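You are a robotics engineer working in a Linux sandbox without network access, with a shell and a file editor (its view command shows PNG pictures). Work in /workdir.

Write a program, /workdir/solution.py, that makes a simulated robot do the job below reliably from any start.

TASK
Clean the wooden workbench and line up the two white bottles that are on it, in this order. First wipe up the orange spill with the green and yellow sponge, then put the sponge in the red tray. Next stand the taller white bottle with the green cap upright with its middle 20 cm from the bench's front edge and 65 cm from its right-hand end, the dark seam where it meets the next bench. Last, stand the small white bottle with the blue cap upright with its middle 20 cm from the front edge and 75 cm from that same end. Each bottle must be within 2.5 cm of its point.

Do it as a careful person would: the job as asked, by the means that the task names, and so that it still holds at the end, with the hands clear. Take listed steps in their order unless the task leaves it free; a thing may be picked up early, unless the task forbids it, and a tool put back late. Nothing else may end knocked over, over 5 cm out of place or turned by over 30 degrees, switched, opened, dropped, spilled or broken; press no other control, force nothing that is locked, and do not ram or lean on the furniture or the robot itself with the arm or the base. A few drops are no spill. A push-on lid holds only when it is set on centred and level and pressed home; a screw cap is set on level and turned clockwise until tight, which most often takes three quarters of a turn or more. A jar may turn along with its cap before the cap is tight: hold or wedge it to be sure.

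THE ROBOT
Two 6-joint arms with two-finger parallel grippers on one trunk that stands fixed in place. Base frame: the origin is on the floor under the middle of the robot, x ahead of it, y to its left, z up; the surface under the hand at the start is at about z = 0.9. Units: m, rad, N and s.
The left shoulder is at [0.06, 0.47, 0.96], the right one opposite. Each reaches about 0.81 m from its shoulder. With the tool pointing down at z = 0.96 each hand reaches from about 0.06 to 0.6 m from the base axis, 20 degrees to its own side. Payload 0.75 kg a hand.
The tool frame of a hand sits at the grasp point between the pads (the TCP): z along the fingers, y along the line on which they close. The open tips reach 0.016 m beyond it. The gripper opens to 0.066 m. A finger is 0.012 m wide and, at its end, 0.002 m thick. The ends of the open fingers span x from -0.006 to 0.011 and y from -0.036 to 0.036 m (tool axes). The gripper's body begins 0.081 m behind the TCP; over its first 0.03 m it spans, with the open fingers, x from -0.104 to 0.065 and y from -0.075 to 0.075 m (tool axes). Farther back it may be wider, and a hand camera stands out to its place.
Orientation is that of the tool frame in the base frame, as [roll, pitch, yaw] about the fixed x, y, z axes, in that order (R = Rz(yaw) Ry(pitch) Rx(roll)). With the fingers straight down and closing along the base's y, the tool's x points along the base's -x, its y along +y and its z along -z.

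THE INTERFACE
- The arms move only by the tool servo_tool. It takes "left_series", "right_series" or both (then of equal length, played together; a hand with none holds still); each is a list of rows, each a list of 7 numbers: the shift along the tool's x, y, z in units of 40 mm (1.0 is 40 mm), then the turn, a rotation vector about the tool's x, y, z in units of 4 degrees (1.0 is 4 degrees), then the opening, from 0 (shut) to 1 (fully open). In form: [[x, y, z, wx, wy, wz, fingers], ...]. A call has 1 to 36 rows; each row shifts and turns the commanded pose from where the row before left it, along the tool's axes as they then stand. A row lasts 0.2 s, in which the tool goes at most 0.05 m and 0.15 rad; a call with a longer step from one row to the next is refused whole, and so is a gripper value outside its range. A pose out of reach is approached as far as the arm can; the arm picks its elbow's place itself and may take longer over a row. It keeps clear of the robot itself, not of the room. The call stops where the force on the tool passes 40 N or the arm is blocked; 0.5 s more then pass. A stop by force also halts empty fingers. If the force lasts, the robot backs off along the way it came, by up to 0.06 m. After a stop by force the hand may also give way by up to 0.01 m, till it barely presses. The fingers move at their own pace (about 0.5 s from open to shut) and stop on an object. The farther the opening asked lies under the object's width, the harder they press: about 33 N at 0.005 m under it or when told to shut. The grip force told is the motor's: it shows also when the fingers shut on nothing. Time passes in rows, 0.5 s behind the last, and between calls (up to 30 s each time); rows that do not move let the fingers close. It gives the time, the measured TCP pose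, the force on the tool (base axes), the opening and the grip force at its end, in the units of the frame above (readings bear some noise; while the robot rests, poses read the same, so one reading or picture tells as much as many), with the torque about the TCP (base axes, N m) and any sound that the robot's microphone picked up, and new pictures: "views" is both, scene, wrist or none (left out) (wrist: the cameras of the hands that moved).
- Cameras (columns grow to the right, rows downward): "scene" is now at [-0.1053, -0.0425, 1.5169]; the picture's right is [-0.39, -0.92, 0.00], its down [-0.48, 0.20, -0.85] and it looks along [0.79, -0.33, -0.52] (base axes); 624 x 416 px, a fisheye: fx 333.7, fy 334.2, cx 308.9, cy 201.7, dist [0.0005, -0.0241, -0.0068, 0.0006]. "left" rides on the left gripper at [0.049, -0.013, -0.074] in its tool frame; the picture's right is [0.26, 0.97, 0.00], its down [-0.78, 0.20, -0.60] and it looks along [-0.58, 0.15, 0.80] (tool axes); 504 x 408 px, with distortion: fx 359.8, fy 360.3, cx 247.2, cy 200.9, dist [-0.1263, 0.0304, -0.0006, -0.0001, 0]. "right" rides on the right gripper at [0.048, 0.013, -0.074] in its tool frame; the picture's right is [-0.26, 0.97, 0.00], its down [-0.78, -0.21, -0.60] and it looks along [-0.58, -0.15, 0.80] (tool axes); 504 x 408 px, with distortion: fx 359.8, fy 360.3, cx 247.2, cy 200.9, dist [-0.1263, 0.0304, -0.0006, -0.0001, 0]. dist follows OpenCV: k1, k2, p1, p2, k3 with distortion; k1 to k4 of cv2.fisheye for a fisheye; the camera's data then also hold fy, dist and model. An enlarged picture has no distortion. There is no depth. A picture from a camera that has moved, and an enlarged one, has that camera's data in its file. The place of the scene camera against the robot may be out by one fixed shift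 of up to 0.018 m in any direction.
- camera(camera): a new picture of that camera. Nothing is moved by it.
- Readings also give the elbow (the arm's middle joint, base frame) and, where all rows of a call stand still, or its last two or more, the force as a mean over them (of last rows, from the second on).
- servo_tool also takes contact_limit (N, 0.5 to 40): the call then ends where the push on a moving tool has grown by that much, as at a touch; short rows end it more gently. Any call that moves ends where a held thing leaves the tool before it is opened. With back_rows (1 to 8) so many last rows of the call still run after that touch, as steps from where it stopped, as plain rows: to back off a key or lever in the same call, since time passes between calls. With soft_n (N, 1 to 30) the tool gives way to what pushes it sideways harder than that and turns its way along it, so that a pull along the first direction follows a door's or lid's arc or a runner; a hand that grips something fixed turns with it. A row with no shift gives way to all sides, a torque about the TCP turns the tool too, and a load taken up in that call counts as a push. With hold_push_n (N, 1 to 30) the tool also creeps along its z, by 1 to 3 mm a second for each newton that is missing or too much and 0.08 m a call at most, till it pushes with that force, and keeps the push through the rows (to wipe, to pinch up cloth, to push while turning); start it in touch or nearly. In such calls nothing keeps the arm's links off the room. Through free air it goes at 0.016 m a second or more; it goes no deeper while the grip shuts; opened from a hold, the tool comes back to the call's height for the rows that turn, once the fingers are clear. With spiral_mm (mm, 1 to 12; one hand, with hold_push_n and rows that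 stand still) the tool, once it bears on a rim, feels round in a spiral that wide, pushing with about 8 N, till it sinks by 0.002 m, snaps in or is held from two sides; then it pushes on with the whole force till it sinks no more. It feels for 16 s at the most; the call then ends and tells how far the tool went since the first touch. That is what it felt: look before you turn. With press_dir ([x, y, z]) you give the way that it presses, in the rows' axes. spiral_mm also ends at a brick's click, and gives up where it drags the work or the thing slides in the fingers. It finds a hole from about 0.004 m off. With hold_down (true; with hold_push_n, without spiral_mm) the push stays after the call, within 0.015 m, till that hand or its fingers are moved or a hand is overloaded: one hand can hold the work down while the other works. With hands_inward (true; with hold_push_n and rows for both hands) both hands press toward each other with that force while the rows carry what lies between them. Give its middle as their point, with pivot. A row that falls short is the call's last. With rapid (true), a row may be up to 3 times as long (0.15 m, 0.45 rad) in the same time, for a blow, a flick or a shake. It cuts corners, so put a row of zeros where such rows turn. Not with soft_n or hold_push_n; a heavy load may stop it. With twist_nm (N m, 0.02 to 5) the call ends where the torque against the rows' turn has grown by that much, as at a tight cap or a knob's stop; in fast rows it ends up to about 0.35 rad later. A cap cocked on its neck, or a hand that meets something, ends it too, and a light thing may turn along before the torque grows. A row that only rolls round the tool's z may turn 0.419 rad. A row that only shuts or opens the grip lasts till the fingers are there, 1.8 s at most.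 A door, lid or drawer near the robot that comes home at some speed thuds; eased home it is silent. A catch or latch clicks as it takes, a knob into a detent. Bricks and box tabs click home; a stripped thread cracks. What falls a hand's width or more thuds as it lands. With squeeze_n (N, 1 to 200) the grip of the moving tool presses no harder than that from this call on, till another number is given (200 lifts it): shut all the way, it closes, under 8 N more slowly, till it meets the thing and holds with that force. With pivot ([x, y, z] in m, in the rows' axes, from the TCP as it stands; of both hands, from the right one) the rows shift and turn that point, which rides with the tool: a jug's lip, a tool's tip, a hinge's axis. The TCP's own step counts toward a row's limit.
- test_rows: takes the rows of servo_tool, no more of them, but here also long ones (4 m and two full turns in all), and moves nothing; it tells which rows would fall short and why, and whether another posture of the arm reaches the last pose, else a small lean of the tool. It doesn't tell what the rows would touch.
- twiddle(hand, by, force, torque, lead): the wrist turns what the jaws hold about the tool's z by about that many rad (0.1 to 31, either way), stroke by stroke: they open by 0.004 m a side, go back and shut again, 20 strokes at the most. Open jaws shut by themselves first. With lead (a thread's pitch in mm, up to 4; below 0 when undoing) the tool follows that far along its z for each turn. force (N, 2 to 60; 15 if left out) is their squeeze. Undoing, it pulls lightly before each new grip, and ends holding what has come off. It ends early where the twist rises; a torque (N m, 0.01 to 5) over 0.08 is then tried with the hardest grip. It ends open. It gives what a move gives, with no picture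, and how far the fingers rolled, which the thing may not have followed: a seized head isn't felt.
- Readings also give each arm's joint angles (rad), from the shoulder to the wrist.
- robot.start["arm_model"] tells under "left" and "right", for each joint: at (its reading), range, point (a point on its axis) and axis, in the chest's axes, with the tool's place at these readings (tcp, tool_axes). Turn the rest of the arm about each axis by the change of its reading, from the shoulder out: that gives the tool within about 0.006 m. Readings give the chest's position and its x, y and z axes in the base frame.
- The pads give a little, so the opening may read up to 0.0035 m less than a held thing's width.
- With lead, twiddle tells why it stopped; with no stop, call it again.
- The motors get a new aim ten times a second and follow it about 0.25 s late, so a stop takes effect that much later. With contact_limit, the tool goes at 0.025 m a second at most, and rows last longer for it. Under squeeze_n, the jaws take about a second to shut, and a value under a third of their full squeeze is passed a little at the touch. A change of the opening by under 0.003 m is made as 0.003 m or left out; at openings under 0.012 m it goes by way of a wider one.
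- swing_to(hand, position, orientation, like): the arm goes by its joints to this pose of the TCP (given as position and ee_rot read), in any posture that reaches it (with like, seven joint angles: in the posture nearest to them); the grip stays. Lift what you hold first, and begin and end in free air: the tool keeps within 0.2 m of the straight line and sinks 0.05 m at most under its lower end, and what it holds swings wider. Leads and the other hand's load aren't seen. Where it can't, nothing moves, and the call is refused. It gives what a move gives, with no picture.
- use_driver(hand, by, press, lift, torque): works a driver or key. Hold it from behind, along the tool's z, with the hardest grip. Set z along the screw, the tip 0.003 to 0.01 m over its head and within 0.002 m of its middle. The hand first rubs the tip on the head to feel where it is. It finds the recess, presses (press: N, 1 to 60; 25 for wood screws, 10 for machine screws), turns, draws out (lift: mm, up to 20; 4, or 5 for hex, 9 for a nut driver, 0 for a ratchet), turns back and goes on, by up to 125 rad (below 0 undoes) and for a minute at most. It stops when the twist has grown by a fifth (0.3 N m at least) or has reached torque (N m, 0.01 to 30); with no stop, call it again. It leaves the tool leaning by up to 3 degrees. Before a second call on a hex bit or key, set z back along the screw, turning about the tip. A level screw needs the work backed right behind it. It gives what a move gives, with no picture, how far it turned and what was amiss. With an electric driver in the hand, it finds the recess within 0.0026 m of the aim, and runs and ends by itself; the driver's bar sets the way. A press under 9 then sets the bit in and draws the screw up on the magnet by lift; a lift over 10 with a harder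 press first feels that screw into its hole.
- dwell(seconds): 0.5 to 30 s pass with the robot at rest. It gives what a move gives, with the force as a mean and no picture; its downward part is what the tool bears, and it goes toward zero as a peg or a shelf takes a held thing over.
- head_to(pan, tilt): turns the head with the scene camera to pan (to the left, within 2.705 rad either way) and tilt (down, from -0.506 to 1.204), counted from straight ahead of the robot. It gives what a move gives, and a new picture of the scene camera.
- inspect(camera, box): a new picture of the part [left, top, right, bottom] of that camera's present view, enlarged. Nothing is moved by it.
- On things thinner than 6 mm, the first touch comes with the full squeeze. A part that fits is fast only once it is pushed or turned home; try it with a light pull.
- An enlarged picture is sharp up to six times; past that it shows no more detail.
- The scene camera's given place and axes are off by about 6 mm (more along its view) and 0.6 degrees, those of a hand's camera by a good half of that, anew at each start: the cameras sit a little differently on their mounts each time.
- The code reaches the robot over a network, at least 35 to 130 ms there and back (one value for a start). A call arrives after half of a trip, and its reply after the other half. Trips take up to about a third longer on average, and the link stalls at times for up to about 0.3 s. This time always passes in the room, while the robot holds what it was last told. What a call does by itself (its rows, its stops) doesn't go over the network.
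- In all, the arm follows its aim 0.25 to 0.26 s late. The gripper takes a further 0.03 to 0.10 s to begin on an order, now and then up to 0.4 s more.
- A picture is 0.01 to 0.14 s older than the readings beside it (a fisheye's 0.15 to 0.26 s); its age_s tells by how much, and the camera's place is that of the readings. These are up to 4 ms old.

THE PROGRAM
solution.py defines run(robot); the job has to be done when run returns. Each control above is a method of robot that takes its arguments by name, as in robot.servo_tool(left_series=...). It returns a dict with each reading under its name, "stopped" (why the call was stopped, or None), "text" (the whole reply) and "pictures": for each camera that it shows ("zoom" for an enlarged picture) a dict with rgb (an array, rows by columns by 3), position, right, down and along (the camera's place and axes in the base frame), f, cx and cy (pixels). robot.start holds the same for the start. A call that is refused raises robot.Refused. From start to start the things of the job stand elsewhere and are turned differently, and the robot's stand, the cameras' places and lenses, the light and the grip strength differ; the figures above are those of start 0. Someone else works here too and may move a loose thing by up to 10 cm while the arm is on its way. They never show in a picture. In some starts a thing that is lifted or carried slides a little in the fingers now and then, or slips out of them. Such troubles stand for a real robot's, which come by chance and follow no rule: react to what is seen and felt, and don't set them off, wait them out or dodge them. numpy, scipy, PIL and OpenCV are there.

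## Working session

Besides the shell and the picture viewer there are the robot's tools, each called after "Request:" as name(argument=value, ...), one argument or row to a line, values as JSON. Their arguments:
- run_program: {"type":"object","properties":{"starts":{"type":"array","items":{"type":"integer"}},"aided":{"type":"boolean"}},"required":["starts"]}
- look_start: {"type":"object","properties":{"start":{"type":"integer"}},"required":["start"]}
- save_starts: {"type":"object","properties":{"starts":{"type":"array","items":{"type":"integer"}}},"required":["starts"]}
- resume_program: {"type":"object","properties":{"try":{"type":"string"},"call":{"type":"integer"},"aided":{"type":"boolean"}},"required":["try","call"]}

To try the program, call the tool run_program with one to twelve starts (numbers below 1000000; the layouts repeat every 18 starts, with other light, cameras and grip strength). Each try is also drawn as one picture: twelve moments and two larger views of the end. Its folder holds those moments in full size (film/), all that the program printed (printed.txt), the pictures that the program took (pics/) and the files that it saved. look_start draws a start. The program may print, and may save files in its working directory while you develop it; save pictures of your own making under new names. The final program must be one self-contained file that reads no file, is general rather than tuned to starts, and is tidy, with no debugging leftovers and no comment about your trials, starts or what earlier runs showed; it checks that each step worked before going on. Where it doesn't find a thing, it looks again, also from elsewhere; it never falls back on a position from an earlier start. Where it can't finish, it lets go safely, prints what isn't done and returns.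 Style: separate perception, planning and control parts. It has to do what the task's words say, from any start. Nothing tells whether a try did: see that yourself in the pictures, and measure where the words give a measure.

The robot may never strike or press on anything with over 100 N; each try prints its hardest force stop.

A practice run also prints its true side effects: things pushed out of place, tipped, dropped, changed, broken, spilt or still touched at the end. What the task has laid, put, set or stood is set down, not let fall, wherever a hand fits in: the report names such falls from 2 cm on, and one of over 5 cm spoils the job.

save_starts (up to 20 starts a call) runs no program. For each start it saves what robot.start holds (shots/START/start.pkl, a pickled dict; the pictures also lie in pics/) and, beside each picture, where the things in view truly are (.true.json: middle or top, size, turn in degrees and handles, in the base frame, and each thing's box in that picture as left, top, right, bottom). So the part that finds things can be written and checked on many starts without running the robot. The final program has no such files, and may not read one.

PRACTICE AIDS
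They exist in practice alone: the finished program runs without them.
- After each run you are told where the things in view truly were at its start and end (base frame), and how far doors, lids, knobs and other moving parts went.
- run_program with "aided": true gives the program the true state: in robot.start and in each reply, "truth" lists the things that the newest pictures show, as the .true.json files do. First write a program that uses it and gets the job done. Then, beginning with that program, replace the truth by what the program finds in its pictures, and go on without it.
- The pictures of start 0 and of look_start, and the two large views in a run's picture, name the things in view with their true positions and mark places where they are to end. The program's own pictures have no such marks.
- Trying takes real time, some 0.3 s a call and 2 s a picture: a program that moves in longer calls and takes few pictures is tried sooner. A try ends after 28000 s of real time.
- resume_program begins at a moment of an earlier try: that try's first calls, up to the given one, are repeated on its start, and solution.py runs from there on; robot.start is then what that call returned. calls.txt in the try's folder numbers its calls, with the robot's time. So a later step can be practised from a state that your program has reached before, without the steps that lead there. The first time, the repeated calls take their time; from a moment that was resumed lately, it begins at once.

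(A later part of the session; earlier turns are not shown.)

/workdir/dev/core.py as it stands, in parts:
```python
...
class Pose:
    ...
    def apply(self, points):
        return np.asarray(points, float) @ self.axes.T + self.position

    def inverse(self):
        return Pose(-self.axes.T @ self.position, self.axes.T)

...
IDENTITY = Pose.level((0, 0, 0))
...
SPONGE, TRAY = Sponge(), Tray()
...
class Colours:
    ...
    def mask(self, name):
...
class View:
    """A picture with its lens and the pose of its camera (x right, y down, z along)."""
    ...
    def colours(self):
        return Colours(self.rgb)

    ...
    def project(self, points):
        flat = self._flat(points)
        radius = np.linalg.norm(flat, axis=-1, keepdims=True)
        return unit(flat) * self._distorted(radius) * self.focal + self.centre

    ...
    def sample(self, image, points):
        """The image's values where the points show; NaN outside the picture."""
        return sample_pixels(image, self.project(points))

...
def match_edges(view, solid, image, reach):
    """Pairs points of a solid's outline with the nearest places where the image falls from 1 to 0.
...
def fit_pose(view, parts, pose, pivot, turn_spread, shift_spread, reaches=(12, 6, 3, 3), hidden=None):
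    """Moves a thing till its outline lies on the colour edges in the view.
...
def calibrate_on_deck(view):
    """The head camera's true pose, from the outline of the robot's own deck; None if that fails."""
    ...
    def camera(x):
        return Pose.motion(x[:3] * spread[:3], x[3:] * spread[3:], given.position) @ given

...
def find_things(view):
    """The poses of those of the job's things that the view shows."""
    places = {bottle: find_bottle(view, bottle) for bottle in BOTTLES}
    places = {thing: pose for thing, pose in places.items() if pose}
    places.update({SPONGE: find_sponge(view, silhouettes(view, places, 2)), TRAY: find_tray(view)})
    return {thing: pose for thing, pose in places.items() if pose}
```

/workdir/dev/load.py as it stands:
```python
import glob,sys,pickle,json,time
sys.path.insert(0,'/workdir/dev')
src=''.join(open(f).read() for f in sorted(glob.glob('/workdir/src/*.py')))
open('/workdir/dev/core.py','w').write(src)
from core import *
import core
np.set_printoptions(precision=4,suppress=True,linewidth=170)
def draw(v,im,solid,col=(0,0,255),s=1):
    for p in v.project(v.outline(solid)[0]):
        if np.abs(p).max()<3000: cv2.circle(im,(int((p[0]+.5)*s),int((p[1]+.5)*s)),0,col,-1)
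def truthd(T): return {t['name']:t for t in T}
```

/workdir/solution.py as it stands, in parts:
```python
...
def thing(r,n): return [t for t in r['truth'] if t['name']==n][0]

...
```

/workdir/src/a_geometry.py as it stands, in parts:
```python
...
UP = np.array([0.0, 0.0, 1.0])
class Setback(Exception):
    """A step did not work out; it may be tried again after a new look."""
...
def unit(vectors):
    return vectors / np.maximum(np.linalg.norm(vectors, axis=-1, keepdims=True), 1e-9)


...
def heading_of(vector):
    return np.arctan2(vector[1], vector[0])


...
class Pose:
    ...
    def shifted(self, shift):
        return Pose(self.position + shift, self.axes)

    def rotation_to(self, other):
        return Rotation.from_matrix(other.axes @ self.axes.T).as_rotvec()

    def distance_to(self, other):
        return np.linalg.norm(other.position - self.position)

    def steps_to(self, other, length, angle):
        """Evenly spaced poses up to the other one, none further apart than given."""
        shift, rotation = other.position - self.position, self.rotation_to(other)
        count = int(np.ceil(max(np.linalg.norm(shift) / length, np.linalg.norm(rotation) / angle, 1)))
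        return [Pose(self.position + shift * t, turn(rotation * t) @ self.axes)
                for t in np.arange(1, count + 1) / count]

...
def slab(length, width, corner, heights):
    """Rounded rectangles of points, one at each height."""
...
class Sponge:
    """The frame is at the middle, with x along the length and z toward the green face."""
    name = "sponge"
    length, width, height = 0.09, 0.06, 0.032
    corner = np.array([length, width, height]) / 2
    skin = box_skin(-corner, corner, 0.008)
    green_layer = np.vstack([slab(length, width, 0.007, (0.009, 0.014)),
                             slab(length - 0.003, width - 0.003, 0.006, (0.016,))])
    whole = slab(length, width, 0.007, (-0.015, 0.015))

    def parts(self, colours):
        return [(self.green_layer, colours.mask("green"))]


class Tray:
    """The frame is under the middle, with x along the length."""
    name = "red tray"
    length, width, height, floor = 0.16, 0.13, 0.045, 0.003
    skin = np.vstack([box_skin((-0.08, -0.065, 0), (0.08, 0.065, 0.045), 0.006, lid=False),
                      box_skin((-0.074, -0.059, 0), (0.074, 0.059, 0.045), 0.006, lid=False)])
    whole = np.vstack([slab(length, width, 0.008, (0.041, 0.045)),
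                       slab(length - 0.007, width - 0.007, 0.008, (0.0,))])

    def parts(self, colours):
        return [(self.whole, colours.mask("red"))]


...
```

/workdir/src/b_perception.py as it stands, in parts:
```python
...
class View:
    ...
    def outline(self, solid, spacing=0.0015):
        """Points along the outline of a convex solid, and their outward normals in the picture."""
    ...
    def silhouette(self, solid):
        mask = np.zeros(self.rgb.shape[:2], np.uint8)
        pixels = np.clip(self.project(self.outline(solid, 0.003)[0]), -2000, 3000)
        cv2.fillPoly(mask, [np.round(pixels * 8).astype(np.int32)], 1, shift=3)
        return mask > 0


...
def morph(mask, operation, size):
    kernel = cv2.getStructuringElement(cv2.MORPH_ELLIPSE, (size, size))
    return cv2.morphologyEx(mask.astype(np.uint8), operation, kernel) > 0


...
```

View /workdir/dev/v.png

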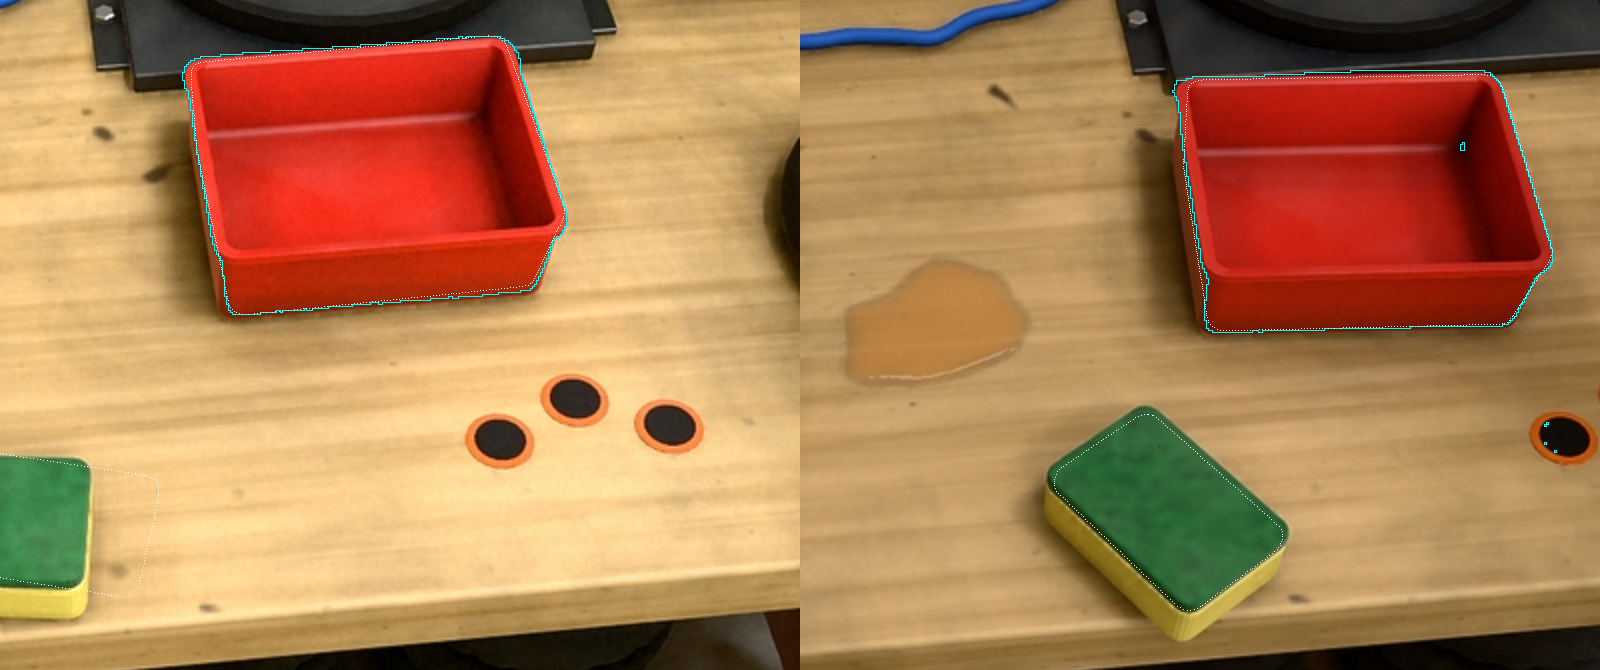

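```bash
cd /workdir; cat > dev/t5.py <<'E'
from load import *
ims=[]
for d,k in (('runs/006_start12',1),('runs/006_start3',1),('runs/006_start1',0)):
    L=pickle.load(open(d+'/log.pkl','rb')); H=[r for n,r in L if n=='head'][0]
    v=View(H['pictures']['scene']); cam=calibrate_on_deck(v)
    z=[View(r['pictures']['zoom'],cam) for n,r in L if n=='zoom'][k]
    p=find_things(z)[SPONGE]; print(truthd(H['truth'])['sponge'])
    x,y=np.meshgrid(np.arange(-0.065,0.065,0.0004),np.arange(-0.08,0.08,0.0004),indexing='ij')
    im=np.nan_to_num(z.sample(z.rgb,p.apply(np.stack([x,y,x*0+0.016],-1))))[:,:,::-1].astype(np.uint8).copy()
    cv2.rectangle(im,(int(0.05/0.0004),int(0.02/0.0004)),(int(0.11/0.0004),int(0.11/0.0004)),(0,0,255),1)
    ims.append(im[::-1,::-1])
cv2.imwrite('dev/v.png',np.hstack(ims))
# finger wedge
def wedge(w,s):
    x0,x1,t,bx0,bx1,T,yi,zt=w
    return np.array([(x,s*y,zt) for x in(x0,x1) for y in(yi,yi+t)]+[(x,s*y,-0.02) for x in(bx0,bx1) for y in(yi,yi+T)])
D=[]
for i in range(18):
    s=pickle.load(open(f'shots/{i}/start.pkl','rb'))
    for c,sg in(('left',-1),('right',1)):
        v=View(s['pictures'][c]); hand=Pose(np.array(s[c+'_position']),Rotation.from_euler('xyz',s[c+'_ee_rot']).as_matrix())
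        v.camera=hand.inverse()@v.camera; D.append(v)
w=np.array([-0.006,0.006,0.002,-0.012,0.012,0.022,0.033,0.016])
for it in range(4):
    M=[]; shifts=[]
    for v in D:
        dark=v.colours.mask('dark'); parts=[(wedge(w,s),dark) for s in(-1,1)]
        p,sup=fit_pose(v,parts,IDENTITY,v.camera.position,0.005,0.004,(30,15,6,3)); shifts.append(np.r_[p.position*1000,sup])
        img=cv2.GaussianBlur(dark.astype(np.float32),(0,0),0.6)
        for s in(-1,1):
            pts,n,tg,_=match_edges(v,p.apply(wedge(w,s)),img,[20,10,5,4][it]); pts=p.inverse().apply(pts)
            # trilinear coordinates in the wedge
            c=(w[7]-pts[:,2])/(w[7]+0.02); lo=w[0]+(w[3]-w[0])*c; hi=w[1]+(w[4]-w[1])*c; th=w[2]+(w[5]-w[2])*c
            k=c<0.97
            M.append((v,p,s,((pts[:,0]-lo)/(hi-lo))[k],((s*pts[:,1]-w[6])/th)[k],c[k],n[k],tg[k]))
    def res(x):
        w=np.r_[x[:6],0.033,0.016]; out=[]
        for j,(v,p,s,a,b,c,n,tg) in enumerate(M):
            lo=w[0]+(w[3]-w[0])*c; hi=w[1]+(w[4]-w[1])*c; th=w[2]+(w[5]-w[2])*c
            P=np.c_[lo+a*(hi-lo),s*(w[6]+b*th),w[7]-c*(w[7]+0.02)]
            out.append(((v.project(p.apply(P)+x[6+3*(j//2):9+3*(j//2)])-tg)*n).sum(1))
        tot=x[6:].reshape(-1,3)+np.array([M[2*j][1].apply([0,0,0]) for j in range(len(D))])
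        return np.concatenate(out+[tot.mean(0)*3e4,(tot/0.003).ravel(),[(w[2]-0.002)*3e3]])
    r=least_squares(res,np.r_[w[:6],np.zeros(3*len(D))],loss='soft_l1',x_scale=0.001,max_nfev=8); w[:6]=r.x[:6]
    shifts=np.array(shifts); print(w,np.median(abs(r.fun)),shifts[::2].mean(0),shifts[1::2].mean(0),shifts.std(0),shifts[:,3].min())
ims=[]
for v in (D[0],D[1],D[9]):
    dark=v.colours.mask('dark'); p,sup=fit_pose(v,[(wedge(w,s),dark) for s in(-1,1)],IDENTITY,v.camera.position,0.005,0.004,(30,15,6,3))
    im=v.rgb[:,:,::-1].copy()
    for s in(-1,1): draw(v,im,p.apply(wedge(w,s)),(0,255,255))
    ims.append(im)
a=cv2.imread('dev/v.png'); b=np.hstack(ims); cv2.imwrite('dev/v.png',np.vstack([np.pad(a,((0,0),(0,b.shape[1]-a.shape[1]),(0,0))),b]))
E
time python3 dev/t5.py
```

```text
{'name': 'sponge', 'centre': [0.26, -0.168, 0.916], 'corners': [[0.206, -0.168, 0.903], [0.239, -0.218, 0.903], [0.314, -0.168, 0.917], [0.281, -0.118, 0.903]], 'top_z': 0.932}
{'name': 'sponge', 'centre': [0.272, -0.16, 0.916], 'corners': [[0.219, -0.153, 0.929], [0.245, -0.207, 0.903], [0.326, -0.167, 0.903], [0.299, -0.113, 0.917]], 'top_z': 0.932}
{'name': 'sponge', 'centre': [0.261, 0.021, 0.916], 'corners': [[0.225, -0.019, 0.903], [0.284, -0.028, 0.903], [0.297, 0.061, 0.917], [0.238, 0.07, 0.903]], 'top_z': 0.932}
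[-0.0013  0.0083  0.002  -0.008   0.0161  0.0166  0.033   0.016 ] 0.39776852022403136 [ 3.577  -0.8095 -5.4698  0.6433] [ 3.7157  0.249  -4.6822  0.6148] [3.0055 2.1552 3.4932 0.0317] 0.5329341317365269
[-0.0012  0.0084  0.0012 -0.0078  0.0162  0.0154  0.033   0.016 ] 0.36746047207013444 [-0.14   -0.5077 -1.3897  0.7095] [-0.0014 -0.0533 -0.5936  0.6639] [3.0388 2.1546 3.5243 0.0509] 0.5813953488372093
[-0.0012  0.0084  0.001  -0.0078  0.0165  0.0142  0.033   0.016 ] 0.3666959515996149 [-0.0895 -0.5036 -1.0235  0.7135] [ 0.0409 -0.0622 -0.2193  0.6747] [3.0272 2.1576 3.5448 0.0467] 0.6071428571428571
[-0.0012  0.0085  0.0007 -0.0078  0.0168  0.0133  0.033   0.016 ] 0.3688111792333352 [-0.0806 -0.4873 -0.8866  0.7067] [ 0.0455 -0.0872 -0.0738  0.6776] [3.0295 2.1583 3.5991 0.0429] 0.6024096385542169
real	0m25.330s
user	0m29.350s
sys	0m0.340s
```

View /workdir/dev/v.png

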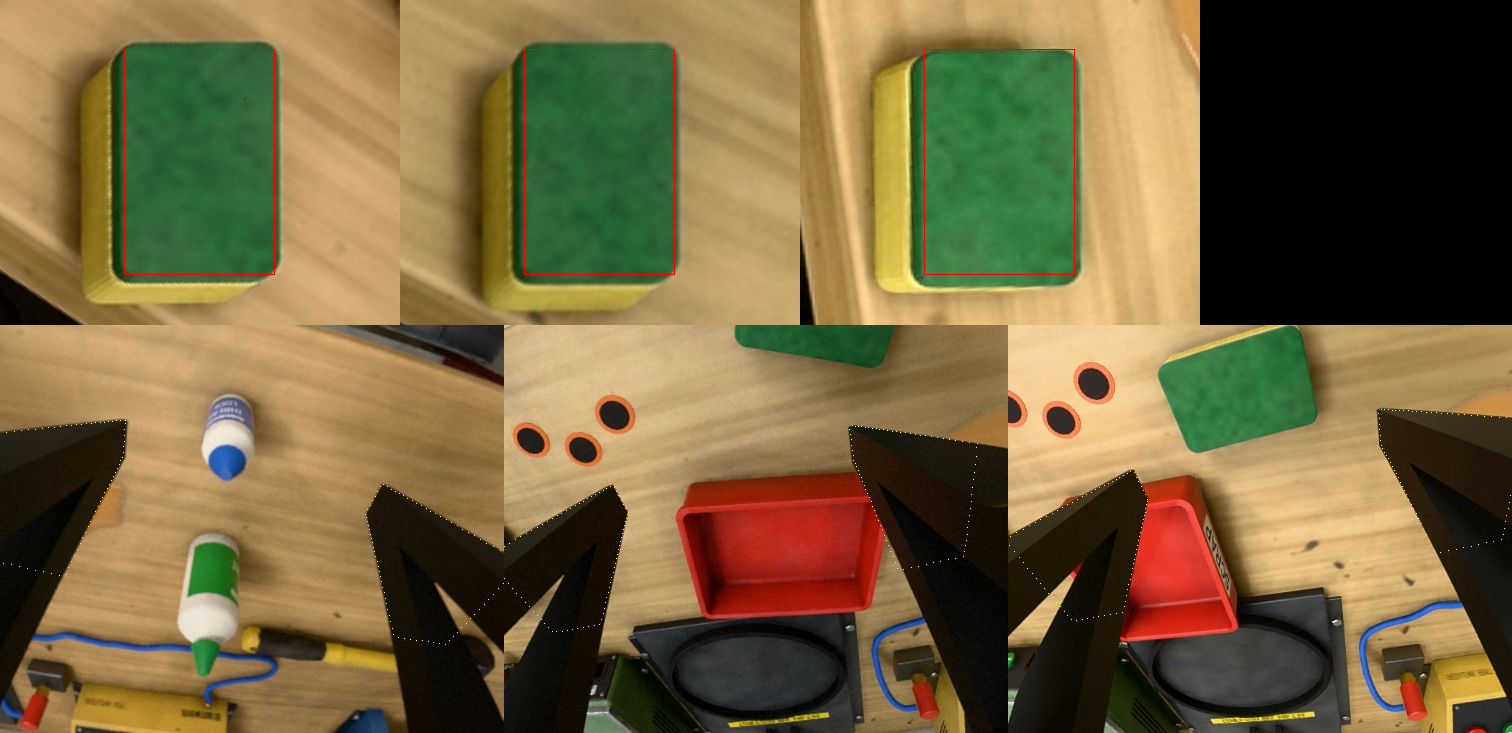

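```bash
cd /workdir; python3 - <<'E'
s=open('src/a_geometry.py').read()
s=s.replace("length, width, height = 0.09, 0.06, 0.032","length, width, height = 0.095, 0.065, 0.032")
s=s.replace("""np.vstack([slab(length, width, 0.007, (0.009, 0.014)),
                             slab(length - 0.003, width - 0.003, 0.006, (0.016,))])
    whole = slab(length, width, 0.007, (-0.015, 0.015))""","""np.vstack([slab(length, width, 0.008, (0.009, 0.015)),
                             slab(length - 0.002, width - 0.002, 0.007, (0.016,))])
    whole = slab(length, width, 0.008, (-0.015, 0.015))""")
s=s.replace("slab(length - 0.007, width - 0.007, 0.008, (0.0,))","slab(length - 0.005, width - 0.005, 0.008, (0.0,))")
open('src/a_geometry.py','w').write(s)
E
cat >> src/b_perception.py <<'E'


# ---- The things, seen from a hand ------------------------------------------------------------

FULL_GAP = 0.066


def finger_solid(side, gap, base=-0.02):
    """A finger from its tip back to z = base, in the tool frame."""
    share = (0.016 - base) / 0.036
    ends = [(0.016, -0.0012, 0.0085, 0.001),
            (base, -0.0012 - 0.0066 * share, 0.0085 + 0.0083 * share, 0.001 + 0.0125 * share)]
    return np.array([(x, side * (gap / 2 + y), z) for z, x0, x1, thickness in ends
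                     for x in (x0, x1) for y in (0, thickness)])


def calibrate_on_fingers(view, gap):
    """The hand camera's true pose in the tool frame, from a view given in that frame; or None."""
    parts = [(finger_solid(side, gap), view.colours.mask("dark")) for side in (-1, 1)]
    seen, support = fit_pose(view, parts, IDENTITY, view.camera.position, 0.005, 0.004, (30, 15, 6, 3, 3))
    return seen.inverse() @ view.camera if support > 0.45 else None


def finger_mask(view, hand, gap):
    fingers = [view.silhouette(hand.apply(finger_solid(side, gap, base=-0.04))) for side in (-1, 1)]
    return morph(fingers[0] | fingers[1], cv2.MORPH_DILATE, 7)


def search_near(view, parts, pose, hidden, reach=0.03):
    """Shifts a thing by up to reach to where it best covers its colours."""
    marks = []
    for solid, mask in parts:
        points, _ = view.outline(pose.apply(solid), 0.004)
        outward = unit(points - points.mean(axis=0))
        image = np.where(hidden, np.nan, mask)
        marks += [(image, points - 0.003 * outward, 1), (image, points + 0.004 * outward, -1)]
    ticks = np.arange(-reach, reach + 0.001, 0.003)
    shifts = np.array(list(product(ticks, ticks, (-0.012, 0, 0.012)))) @ view.camera.axes.T
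    scores = -0.1 * np.linalg.norm(shifts, axis=1) / reach
    for image, points, sign in marks:
        seen = view.sample(image, points + shifts[:, None])
        scores += sign * (np.nansum(seen, axis=1) + 2) / (np.isfinite(seen).sum(axis=1) + 4) / len(parts)
    return pose.shifted(shifts[scores.argmax()])


def sight_from_hand(view, thing, expected, hand, gap, search=True):
    """Where a hand's camera sees a thing that should be near the expected pose; or None."""
    parts, hidden = thing.parts(view.colours), finger_mask(view, hand, gap)
    guess = search_near(view, parts, expected, hidden) if search else expected
    seen, support = fit_pose(view, parts, guess, guess.position, 0.05, 0.008, (24, 16, 8, 4, 3), hidden)
    return (seen if support > 0.45 else None), support
E
cat > src/d_control.py <<'E'


# ======================================================================================
# Control: the head and the arms
# ======================================================================================

SHIFT_UNIT, TURN_UNIT, MOST_ROWS = 0.04, np.radians(4), 36


class Arm:
    """Moves one hand. Its poses are the motors' readings, corrected by what its camera has seen."""

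    def __init__(self, robot, side):
        self.robot, self.side = robot, side
        self.reading = robot.start
        self.opening = 1.0
        self.correction = IDENTITY
        self.camera_mount = None

    def _read(self, name):
        return self.reading[f"{self.side}_{name}"]

    @property
    def motor_pose(self):
        return Pose(np.array(self._read("position"), float),
                    Rotation.from_euler("xyz", self._read("ee_rot")).as_matrix())

    @property
    def pose(self):
        return self.motor_pose @ self.correction

    @property
    def gap(self):
        return self._read("finger_gap")

    def _servo(self, rows, **options):
        """Plays rows; returns why they were stopped, or None."""
        for first in range(0, len(rows), MOST_ROWS):
            series = [[float(value) for value in row] for row in rows[first:first + MOST_ROWS]]
            self.reading = self.robot.servo_tool(**{f"{self.side}_series": series}, **options)
            if self.reading["stopped"]:
                return self.reading["stopped"]
        return None

    def follow(self, waypoints, step=0.03, turn_step=0.12, **options):
        """Goes through the waypoints once; returns why it was stopped, or None."""
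        rows, last = [], self.motor_pose
        for waypoint in waypoints:
            for pose in last.steps_to(waypoint @ self.correction.inverse(), step, turn_step):
                change = last.inverse() @ pose
                rotation = Rotation.from_matrix(change.axes).as_rotvec()
                rows.append([*change.position / SHIFT_UNIT, *rotation / TURN_UNIT, self.opening])
                last = pose
        return self._servo(rows, **options)

    def move(self, waypoints, step=0.03, tolerance=0.004):
        """Goes through the waypoints in free air and settles on the last one."""
        for _ in range(3):
            stopped = self.follow(waypoints, step)
            if stopped:
                raise Setback(f"the {self.side} hand was stopped: {stopped}")
            waypoints = waypoints[-1:]
            if self.pose.distance_to(waypoints[0]) < tolerance:
                break

    def set_fingers(self, opening, **options):
        self.opening = opening
        self._servo([[0] * 6 + [opening]] * 2, **options)

    def view(self):
        """A picture from the hand's camera, placed by the calibrated mount."""
        picture = self.robot.camera(camera=self.side)["pictures"][self.side]
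        view = View(picture)
        view.camera = self.motor_pose.inverse() @ view.camera
        if self.camera_mount is None and self.gap > FULL_GAP - 0.002:
            self.camera_mount = calibrate_on_fingers(view, self.gap)
        view.camera = self.pose @ (self.camera_mount or view.camera)
        return view

    def correct(self, seen, true):
        """Takes into account that a thing at the true pose was seen at another."""
        self.correction = self.motor_pose.inverse() @ true @ seen.inverse() @ self.pose
E
cat > dev/exp.py <<'E'

import pickle
def tool(p,az,tilt): return Pose(np.array(p,float),Rotation.from_euler('ZY',[az,-tilt]).as_matrix()@np.diag([-1.,1,-1]))
def zoom_box(view,points):
    px=view.project(points); lo=np.clip(px.min(0),0,view.size-1); hi=np.clip(px.max(0),0,view.size-1)
    return [int(v) for v in (*lo,*hi)]
def say(a,tag): print(tag,np.round(a.pose.position,4),'F',a._read('force'),'gap',a.gap,a._read('grip_force'),a.reading['stopped'])
def tr(a):
    t=[t for t in a.reading.get('truth',[]) if t['name']=='sponge']
    if t: print('    truth',t[0]['centre'],t[0]['top_z'],t[0]['corners'][0])
def run(robot):
    np.set_printoptions(precision=4,suppress=True,linewidth=170)
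    L,R=Arm(robot,'left'),Arm(robot,'right')
    R.follow([tool([0.27,-0.52,1.15],0,0)]); L.follow([tool([0.27,0.45,1.15],0,0)])
    v=View(robot.head_to(pan=-0.1,tilt=1.14)['pictures']['scene']); cam=calibrate_on_deck(v)
    z=View(robot.inspect(camera='scene',box=zoom_box(v,[(x,y,0.9) for x in(0.19,0.68) for y in (-0.5,0,0.45)]))['pictures']['zoom'],cam)
    P=find_things(z); sp=P[SPONGE]; print({k.name:p.position for k,p in P.items()})
    az0=heading_of(sp.position-[0.06,-0.47,0]); az=heading_of(sp.axes[:,0]); az=az0+(az-az0+np.pi/2)%np.pi-np.pi/2
    g=tool(sp.position+[0,0,0.008],az,np.radians(25))
    def back(d): return g.shifted(-d*g.axes[:,2])
    def look(search=True):
        w=R.view(); seen,sup=sight_from_hand(w,SPONGE,sp,R.pose,R.gap,search)
        if seen is None: print('not seen',sup); return
        R.correct(seen,sp); rel=g.inverse()@R.pose
        print('look sup %.2f'%sup,'corr',R.correction.position*1000,np.degrees(IDENTITY.rotation_to(R.correction)),'rel',rel.position*1000,np.degrees(IDENTITY.rotation_to(rel)))
    R.move([back(0.12).shifted(0.03*UP),back(0.09)]); look()
    R.move([back(0.055)]); look()
    R.move([back(0.035)],tolerance=0.001); look()
    R.move([back(0.033)],tolerance=0.001); look(); say(R,'above'); tr(R)
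    for d in (0.026,0.019,0.012,0.006,0):
        R.follow([back(d)],step=0.004); say(R,'in %.3f'%d); tr(R)
    look(False)
    R.set_fingers(0); say(R,'shut'); tr(R); R.view()
    R.move([g.shifted(0.04*UP)]); say(R,'lifted'); tr(R); R.view()
    robot.inspect(camera='scene',box=zoom_box(v,sp.position+0.1*np.array(list(product((-1,1),(-1,1),(0,1))))))
E
cat > dev/build.sh <<'E'
#!/bin/bash
cd /workdir; cat src/*.py $@ > solution.py; python3 -m py_compile solution.py
E
chmod +x dev/build.sh; dev/build.sh dev/exp.py
```

```text
(no output)
```

Request:
run_program(
  starts=[0,4],
  aided=true,
)

```text
start 0: the program ran to its end; ended at 28 s after 27 calls; force stops 0; side effects: sponge tipped; sponge is still touched; sponge was laid on the spill, not wiped over it; picture: runs/007_start0/film.png
truly, at the start (base frame, m): sponge middle [0.308, -0.208, 0.916]; red tray middle [0.498, -0.268, 0.922], turned 81.0 degrees; tyre sealant bottle middle [0.475, 0.054, 0.965], turned -173.0 degrees; tyre bench top top [0.418, -0.03, 0.9], turned -90.0 degrees; thread lock bottle middle [0.338, 0.041, 0.945], turned -64.0 degrees; tube patch middle [0.35, -0.37, 0.901], turned 90.0 degrees; tube patch middle [0.37, -0.41, 0.901], turned 90.0 degrees; tube patch middle [0.35, -0.45, 0.901], turned 90.0 degrees; half-filled inner tube middle [0.45, -0.63, 0.915], turned 130.0 degrees; air hose middle [0.687, -0.007, 0.912]
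truly, at the end (base frame, m): sponge middle [0.315, -0.196, 0.976]; red tray middle [0.498, -0.268, 0.922], turned 81.0 degrees; tyre sealant bottle middle [0.475, 0.054, 0.965], turned -173.0 degrees; tyre bench top top [0.418, -0.03, 0.9], turned -90.0 degrees; thread lock bottle middle [0.338, 0.041, 0.945], turned -64.0 degrees; tube patch middle [0.35, -0.37, 0.901], turned 90.0 degrees; tube patch middle [0.37, -0.41, 0.901], turned 90.0 degrees; tube patch middle [0.35, -0.45, 0.901], turned 90.0 degrees; scooter wheel middle [0.42, 0.57, 0.925], turned -70.0 degrees; small tyre middle [0.502, -0.252, 0.61], turned 115.0 degrees; rubber mallet middle [0.595, 0.27, 0.929], turned 90.0 degrees; air hose middle [0.687, -0.007, 0.912]; half-filled inner tube middle [0.45, -0.63, 0.915], turned 130.0 degrees; small tyre middle [0.501, -0.255, 0.56], turned 161.0 degrees
truly, parts that move: patch press start button slides from 0 (shut) to 3 (open) mm: -0 at the start, -0 to -0 on the way, -0 at the end
{'tall bottle': array([0.483 , 0.0522, 0.9   ]), 'small bottle': array([0.3448, 0.0393, 0.9   ]), 'sponge': array([ 0.3127, -0.2099,  0.916 ]), 'red tray': array([ 0.5085, -0.2728,  0.9   ])}
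look sup 1.00 corr [-1.2501 -2.6587 -1.634 ] [ 2.1943 -0.247  -1.2781] rel [ -1.1301  -3.1667 -90.5346] [ 2.6144 -0.2269 -1.4332]
look sup 1.00 corr [-0.4282 -2.3492 -1.3166] [ 2.4079 -0.6194 -1.4697] rel [  0.172    2.3542 -54.6597] [ 0.1144 -0.2914 -0.1532]
look sup 1.00 corr [-0.6579 -2.3302 -0.8655] [ 2.455  -0.7273 -1.7427] rel [  0.1476   0.5198 -34.9699] [-0.1962  0.0397 -0.0492]
look sup 0.98 corr [-0.558  -2.3899 -1.3806] [ 2.2876 -0.7159 -1.669 ] rel [  2.2528   1.3314 -31.0138] [-0.3748  0.4512  0.032 ]
above [ 0.3055 -0.2233  0.9512] F [1.7, 0.3, -1.9] gap 0.0659 0.1 None
    truth [0.308, -0.208, 0.916] 0.932 [0.263, -0.238, 0.929]
in 0.026 [ 0.3081 -0.2217  0.9511] F [-3.5, -3.9, 4.4] gap 0.0659 0.1 None
    truth [0.308, -0.208, 0.916] 0.932 [0.263, -0.238, 0.903]
in 0.019 [ 0.3108 -0.2153  0.9431] F [0.4, -2.8, 6.4] gap 0.0659 0.1 None
    truth [0.309, -0.206, 0.917] 0.937 [0.263, -0.234, 0.917]
in 0.012 [ 0.3107 -0.2139  0.9376] F [0.5, -0.6, 9.3] gap 0.0659 0.1 None
    truth [0.308, -0.205, 0.919] 0.941 [0.26, -0.229, 0.928]
in 0.006 [ 0.3114 -0.2109  0.9298] F [0.1, 0.6, 10.1] gap 0.0659 0.0 None
    truth [0.306, -0.204, 0.923] 0.952 [0.256, -0.223, 0.924]
in 0.000 [ 0.3135 -0.2108  0.9226] F [1.9, 0.8, 7.3] gap 0.0659 0.1 None
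    truth [0.308, -0.194, 0.933] 0.965 [0.282, -0.236, 0.951]
not seen 0.0
shut [ 0.3126 -0.2101  0.9212] F [1.6, -0.4, 7.0] gap 0.0097 32.4 None
    truth [0.313, -0.196, 0.933] 0.967 [0.283, -0.234, 0.912]
lifted [ 0.3132 -0.2107  0.9645] F [0.4, 0.1, -10.7] gap 0.0095 32.5 None
    truth [0.315, -0.197, 0.976] 1.01 [0.284, -0.234, 0.956]

start 4: the program ran to its end; ended at 27 s after 25 calls; force stops 0; side effects: sponge is still touched; sponge was laid on the spill, not wiped over it; picture: runs/007_start4/film.png
truly, at the start (base frame, m): sponge middle [0.324, -0.212, 0.916]; red tray middle [0.468, -0.333, 0.922], turned 180.0 degrees; tyre sealant bottle middle [0.426, 0.131, 0.965], turned -106.0 degrees; tyre bench top top [0.368, 0.02, 0.9], turned -90.0 degrees; thread lock bottle middle [0.365, 0.122, 0.945], turned -98.0 degrees; tube patch middle [0.3, -0.32, 0.901], turned 90.0 degrees; tube patch middle [0.32, -0.36, 0.901], turned 90.0 degrees; tube patch middle [0.3, -0.4, 0.901], turned 90.0 degrees; air hose middle [0.637, 0.043, 0.912]; half-filled inner tube middle [0.4, -0.58, 0.915], turned 130.0 degrees; air chuck middle [0.71, -0.085, 0.957], turned -90.0 degrees
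truly, at the end (base frame, m): sponge middle [0.325, -0.212, 0.955]; red tray middle [0.468, -0.333, 0.922], turned 180.0 degrees; tyre sealant bottle middle [0.426, 0.131, 0.965], turned -106.0 degrees; tyre bench top top [0.368, 0.02, 0.9], turned -90.0 degrees; thread lock bottle middle [0.365, 0.122, 0.945], turned -98.0 degrees; tube patch middle [0.3, -0.32, 0.901], turned 90.0 degrees; tube patch middle [0.32, -0.36, 0.901], turned 90.0 degrees; tube patch middle [0.3, -0.4, 0.901], turned 90.0 degrees; scooter wheel middle [0.37, 0.62, 0.925], turned -70.0 degrees; rubber mallet middle [0.545, 0.32, 0.929], turned 90.0 degrees; small tyre middle [0.452, -0.202, 0.61], turned 115.0 degrees; half-filled inner tube middle [0.4, -0.58, 0.915], turned 130.0 degrees; air hose middle [0.637, 0.043, 0.912]; air chuck middle [0.71, -0.085, 0.957], turned -90.0 degrees; small tyre middle [0.451, -0.205, 0.56], turned 161.0 degrees; small tyre middle [0.448, -0.436, 0.61], turned -59.0 degrees
truly, parts that move: patch press start button slides from 0 (shut) to 3 (open) mm: -0 at the start, -0 to -0 on the way, -0 at the end; patch press power switch turns from 0 (shut) to 50 (open) degrees: -0 at the start, -0 to -0 on the way, -0 at the end
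{'tall bottle': array([0.4293, 0.1306, 0.9   ]), 'small bottle': array([0.3699, 0.1214, 0.9   ]), 'sponge': array([ 0.3264, -0.2133,  0.916 ]), 'red tray': array([ 0.4746, -0.3379,  0.9   ])}
look sup 1.00 corr [ 4.4184 -0.9336 -0.9511] [ 1.0713  1.1668 -3.0446] rel [  4.3179  -1.2915 -90.072 ] [ 1.2906  1.3068 -3.0063]
look sup 1.00 corr [ 3.8456 -0.7366 -1.0038] [ 1.3717  1.1762 -3.3159] rel [ -0.7233   0.5372 -55.1455] [ 0.1126  0.0971 -0.5099]
look sup 1.00 corr [ 3.6801 -1.015  -0.5744] [ 1.2502  0.9837 -3.3419] rel [ -0.2806   0.1139 -35.4423] [-0.177  -0.3032  0.2802]
look sup 0.99 corr [ 3.6844 -0.7684 -0.8418] [ 1.3093  0.9801 -3.4235] rel [ -0.4875   0.0499 -32.8769] [ 0.1547 -0.1673 -0.0494]
above [ 0.3272 -0.2268  0.954 ] F [2.2, 0.1, 6.2] gap 0.0659 0.0 None
    truth [0.324, -0.212, 0.916] 0.932 [0.291, -0.169, 0.903]
in 0.026 [ 0.3274 -0.2243  0.9469] F [3.5, 0.2, 8.2] gap 0.0659 0.0 None
    truth [0.324, -0.212, 0.916] 0.933 [0.291, -0.169, 0.929]
in 0.019 [ 0.3265 -0.2218  0.941 ] F [3.7, 0.1, 7.2] gap 0.0659 0.0 None
    truth [0.323, -0.212, 0.917] 0.933 [0.291, -0.169, 0.929]
in 0.012 [ 0.3275 -0.2182  0.9353] F [3.5, 1.1, 5.9] gap 0.0659 0.0 None
    truth [0.325, -0.212, 0.916] 0.932 [0.292, -0.169, 0.903]
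in 0.006 [ 0.3262 -0.2154  0.9288] F [4.0, 1.6, 6.9] gap 0.0659 0.1 None
    truth [0.325, -0.212, 0.916] 0.932 [0.292, -0.169, 0.929]
in 0.000 [ 0.3261 -0.2135  0.9246] F [3.4, -0.4, 7.1] gap 0.0659 0.1 None
    truth [0.325, -0.212, 0.916] 0.932 [0.292, -0.169, 0.929]
look sup 0.86 corr [ 3.2605 -0.0573 -0.5229] [ 0.7497  0.9329 -3.9436] rel [-0.6279  0.9751 -0.2994] [-0.5572 -0.1941 -0.4209]
shut [ 0.3249 -0.2124  0.9235] F [-2.6, -2.5, 3.6] gap 0.0191 27.1 None
    truth [0.324, -0.212, 0.917] 0.934 [0.295, -0.169, 0.912]
lifted [ 0.3258 -0.2135  0.964 ] F [1.1, 1.5, -8.6] gap 0.0183 28.3 None
    truth [0.325, -0.213, 0.954] 0.972 [0.292, -0.175, 0.944]
```

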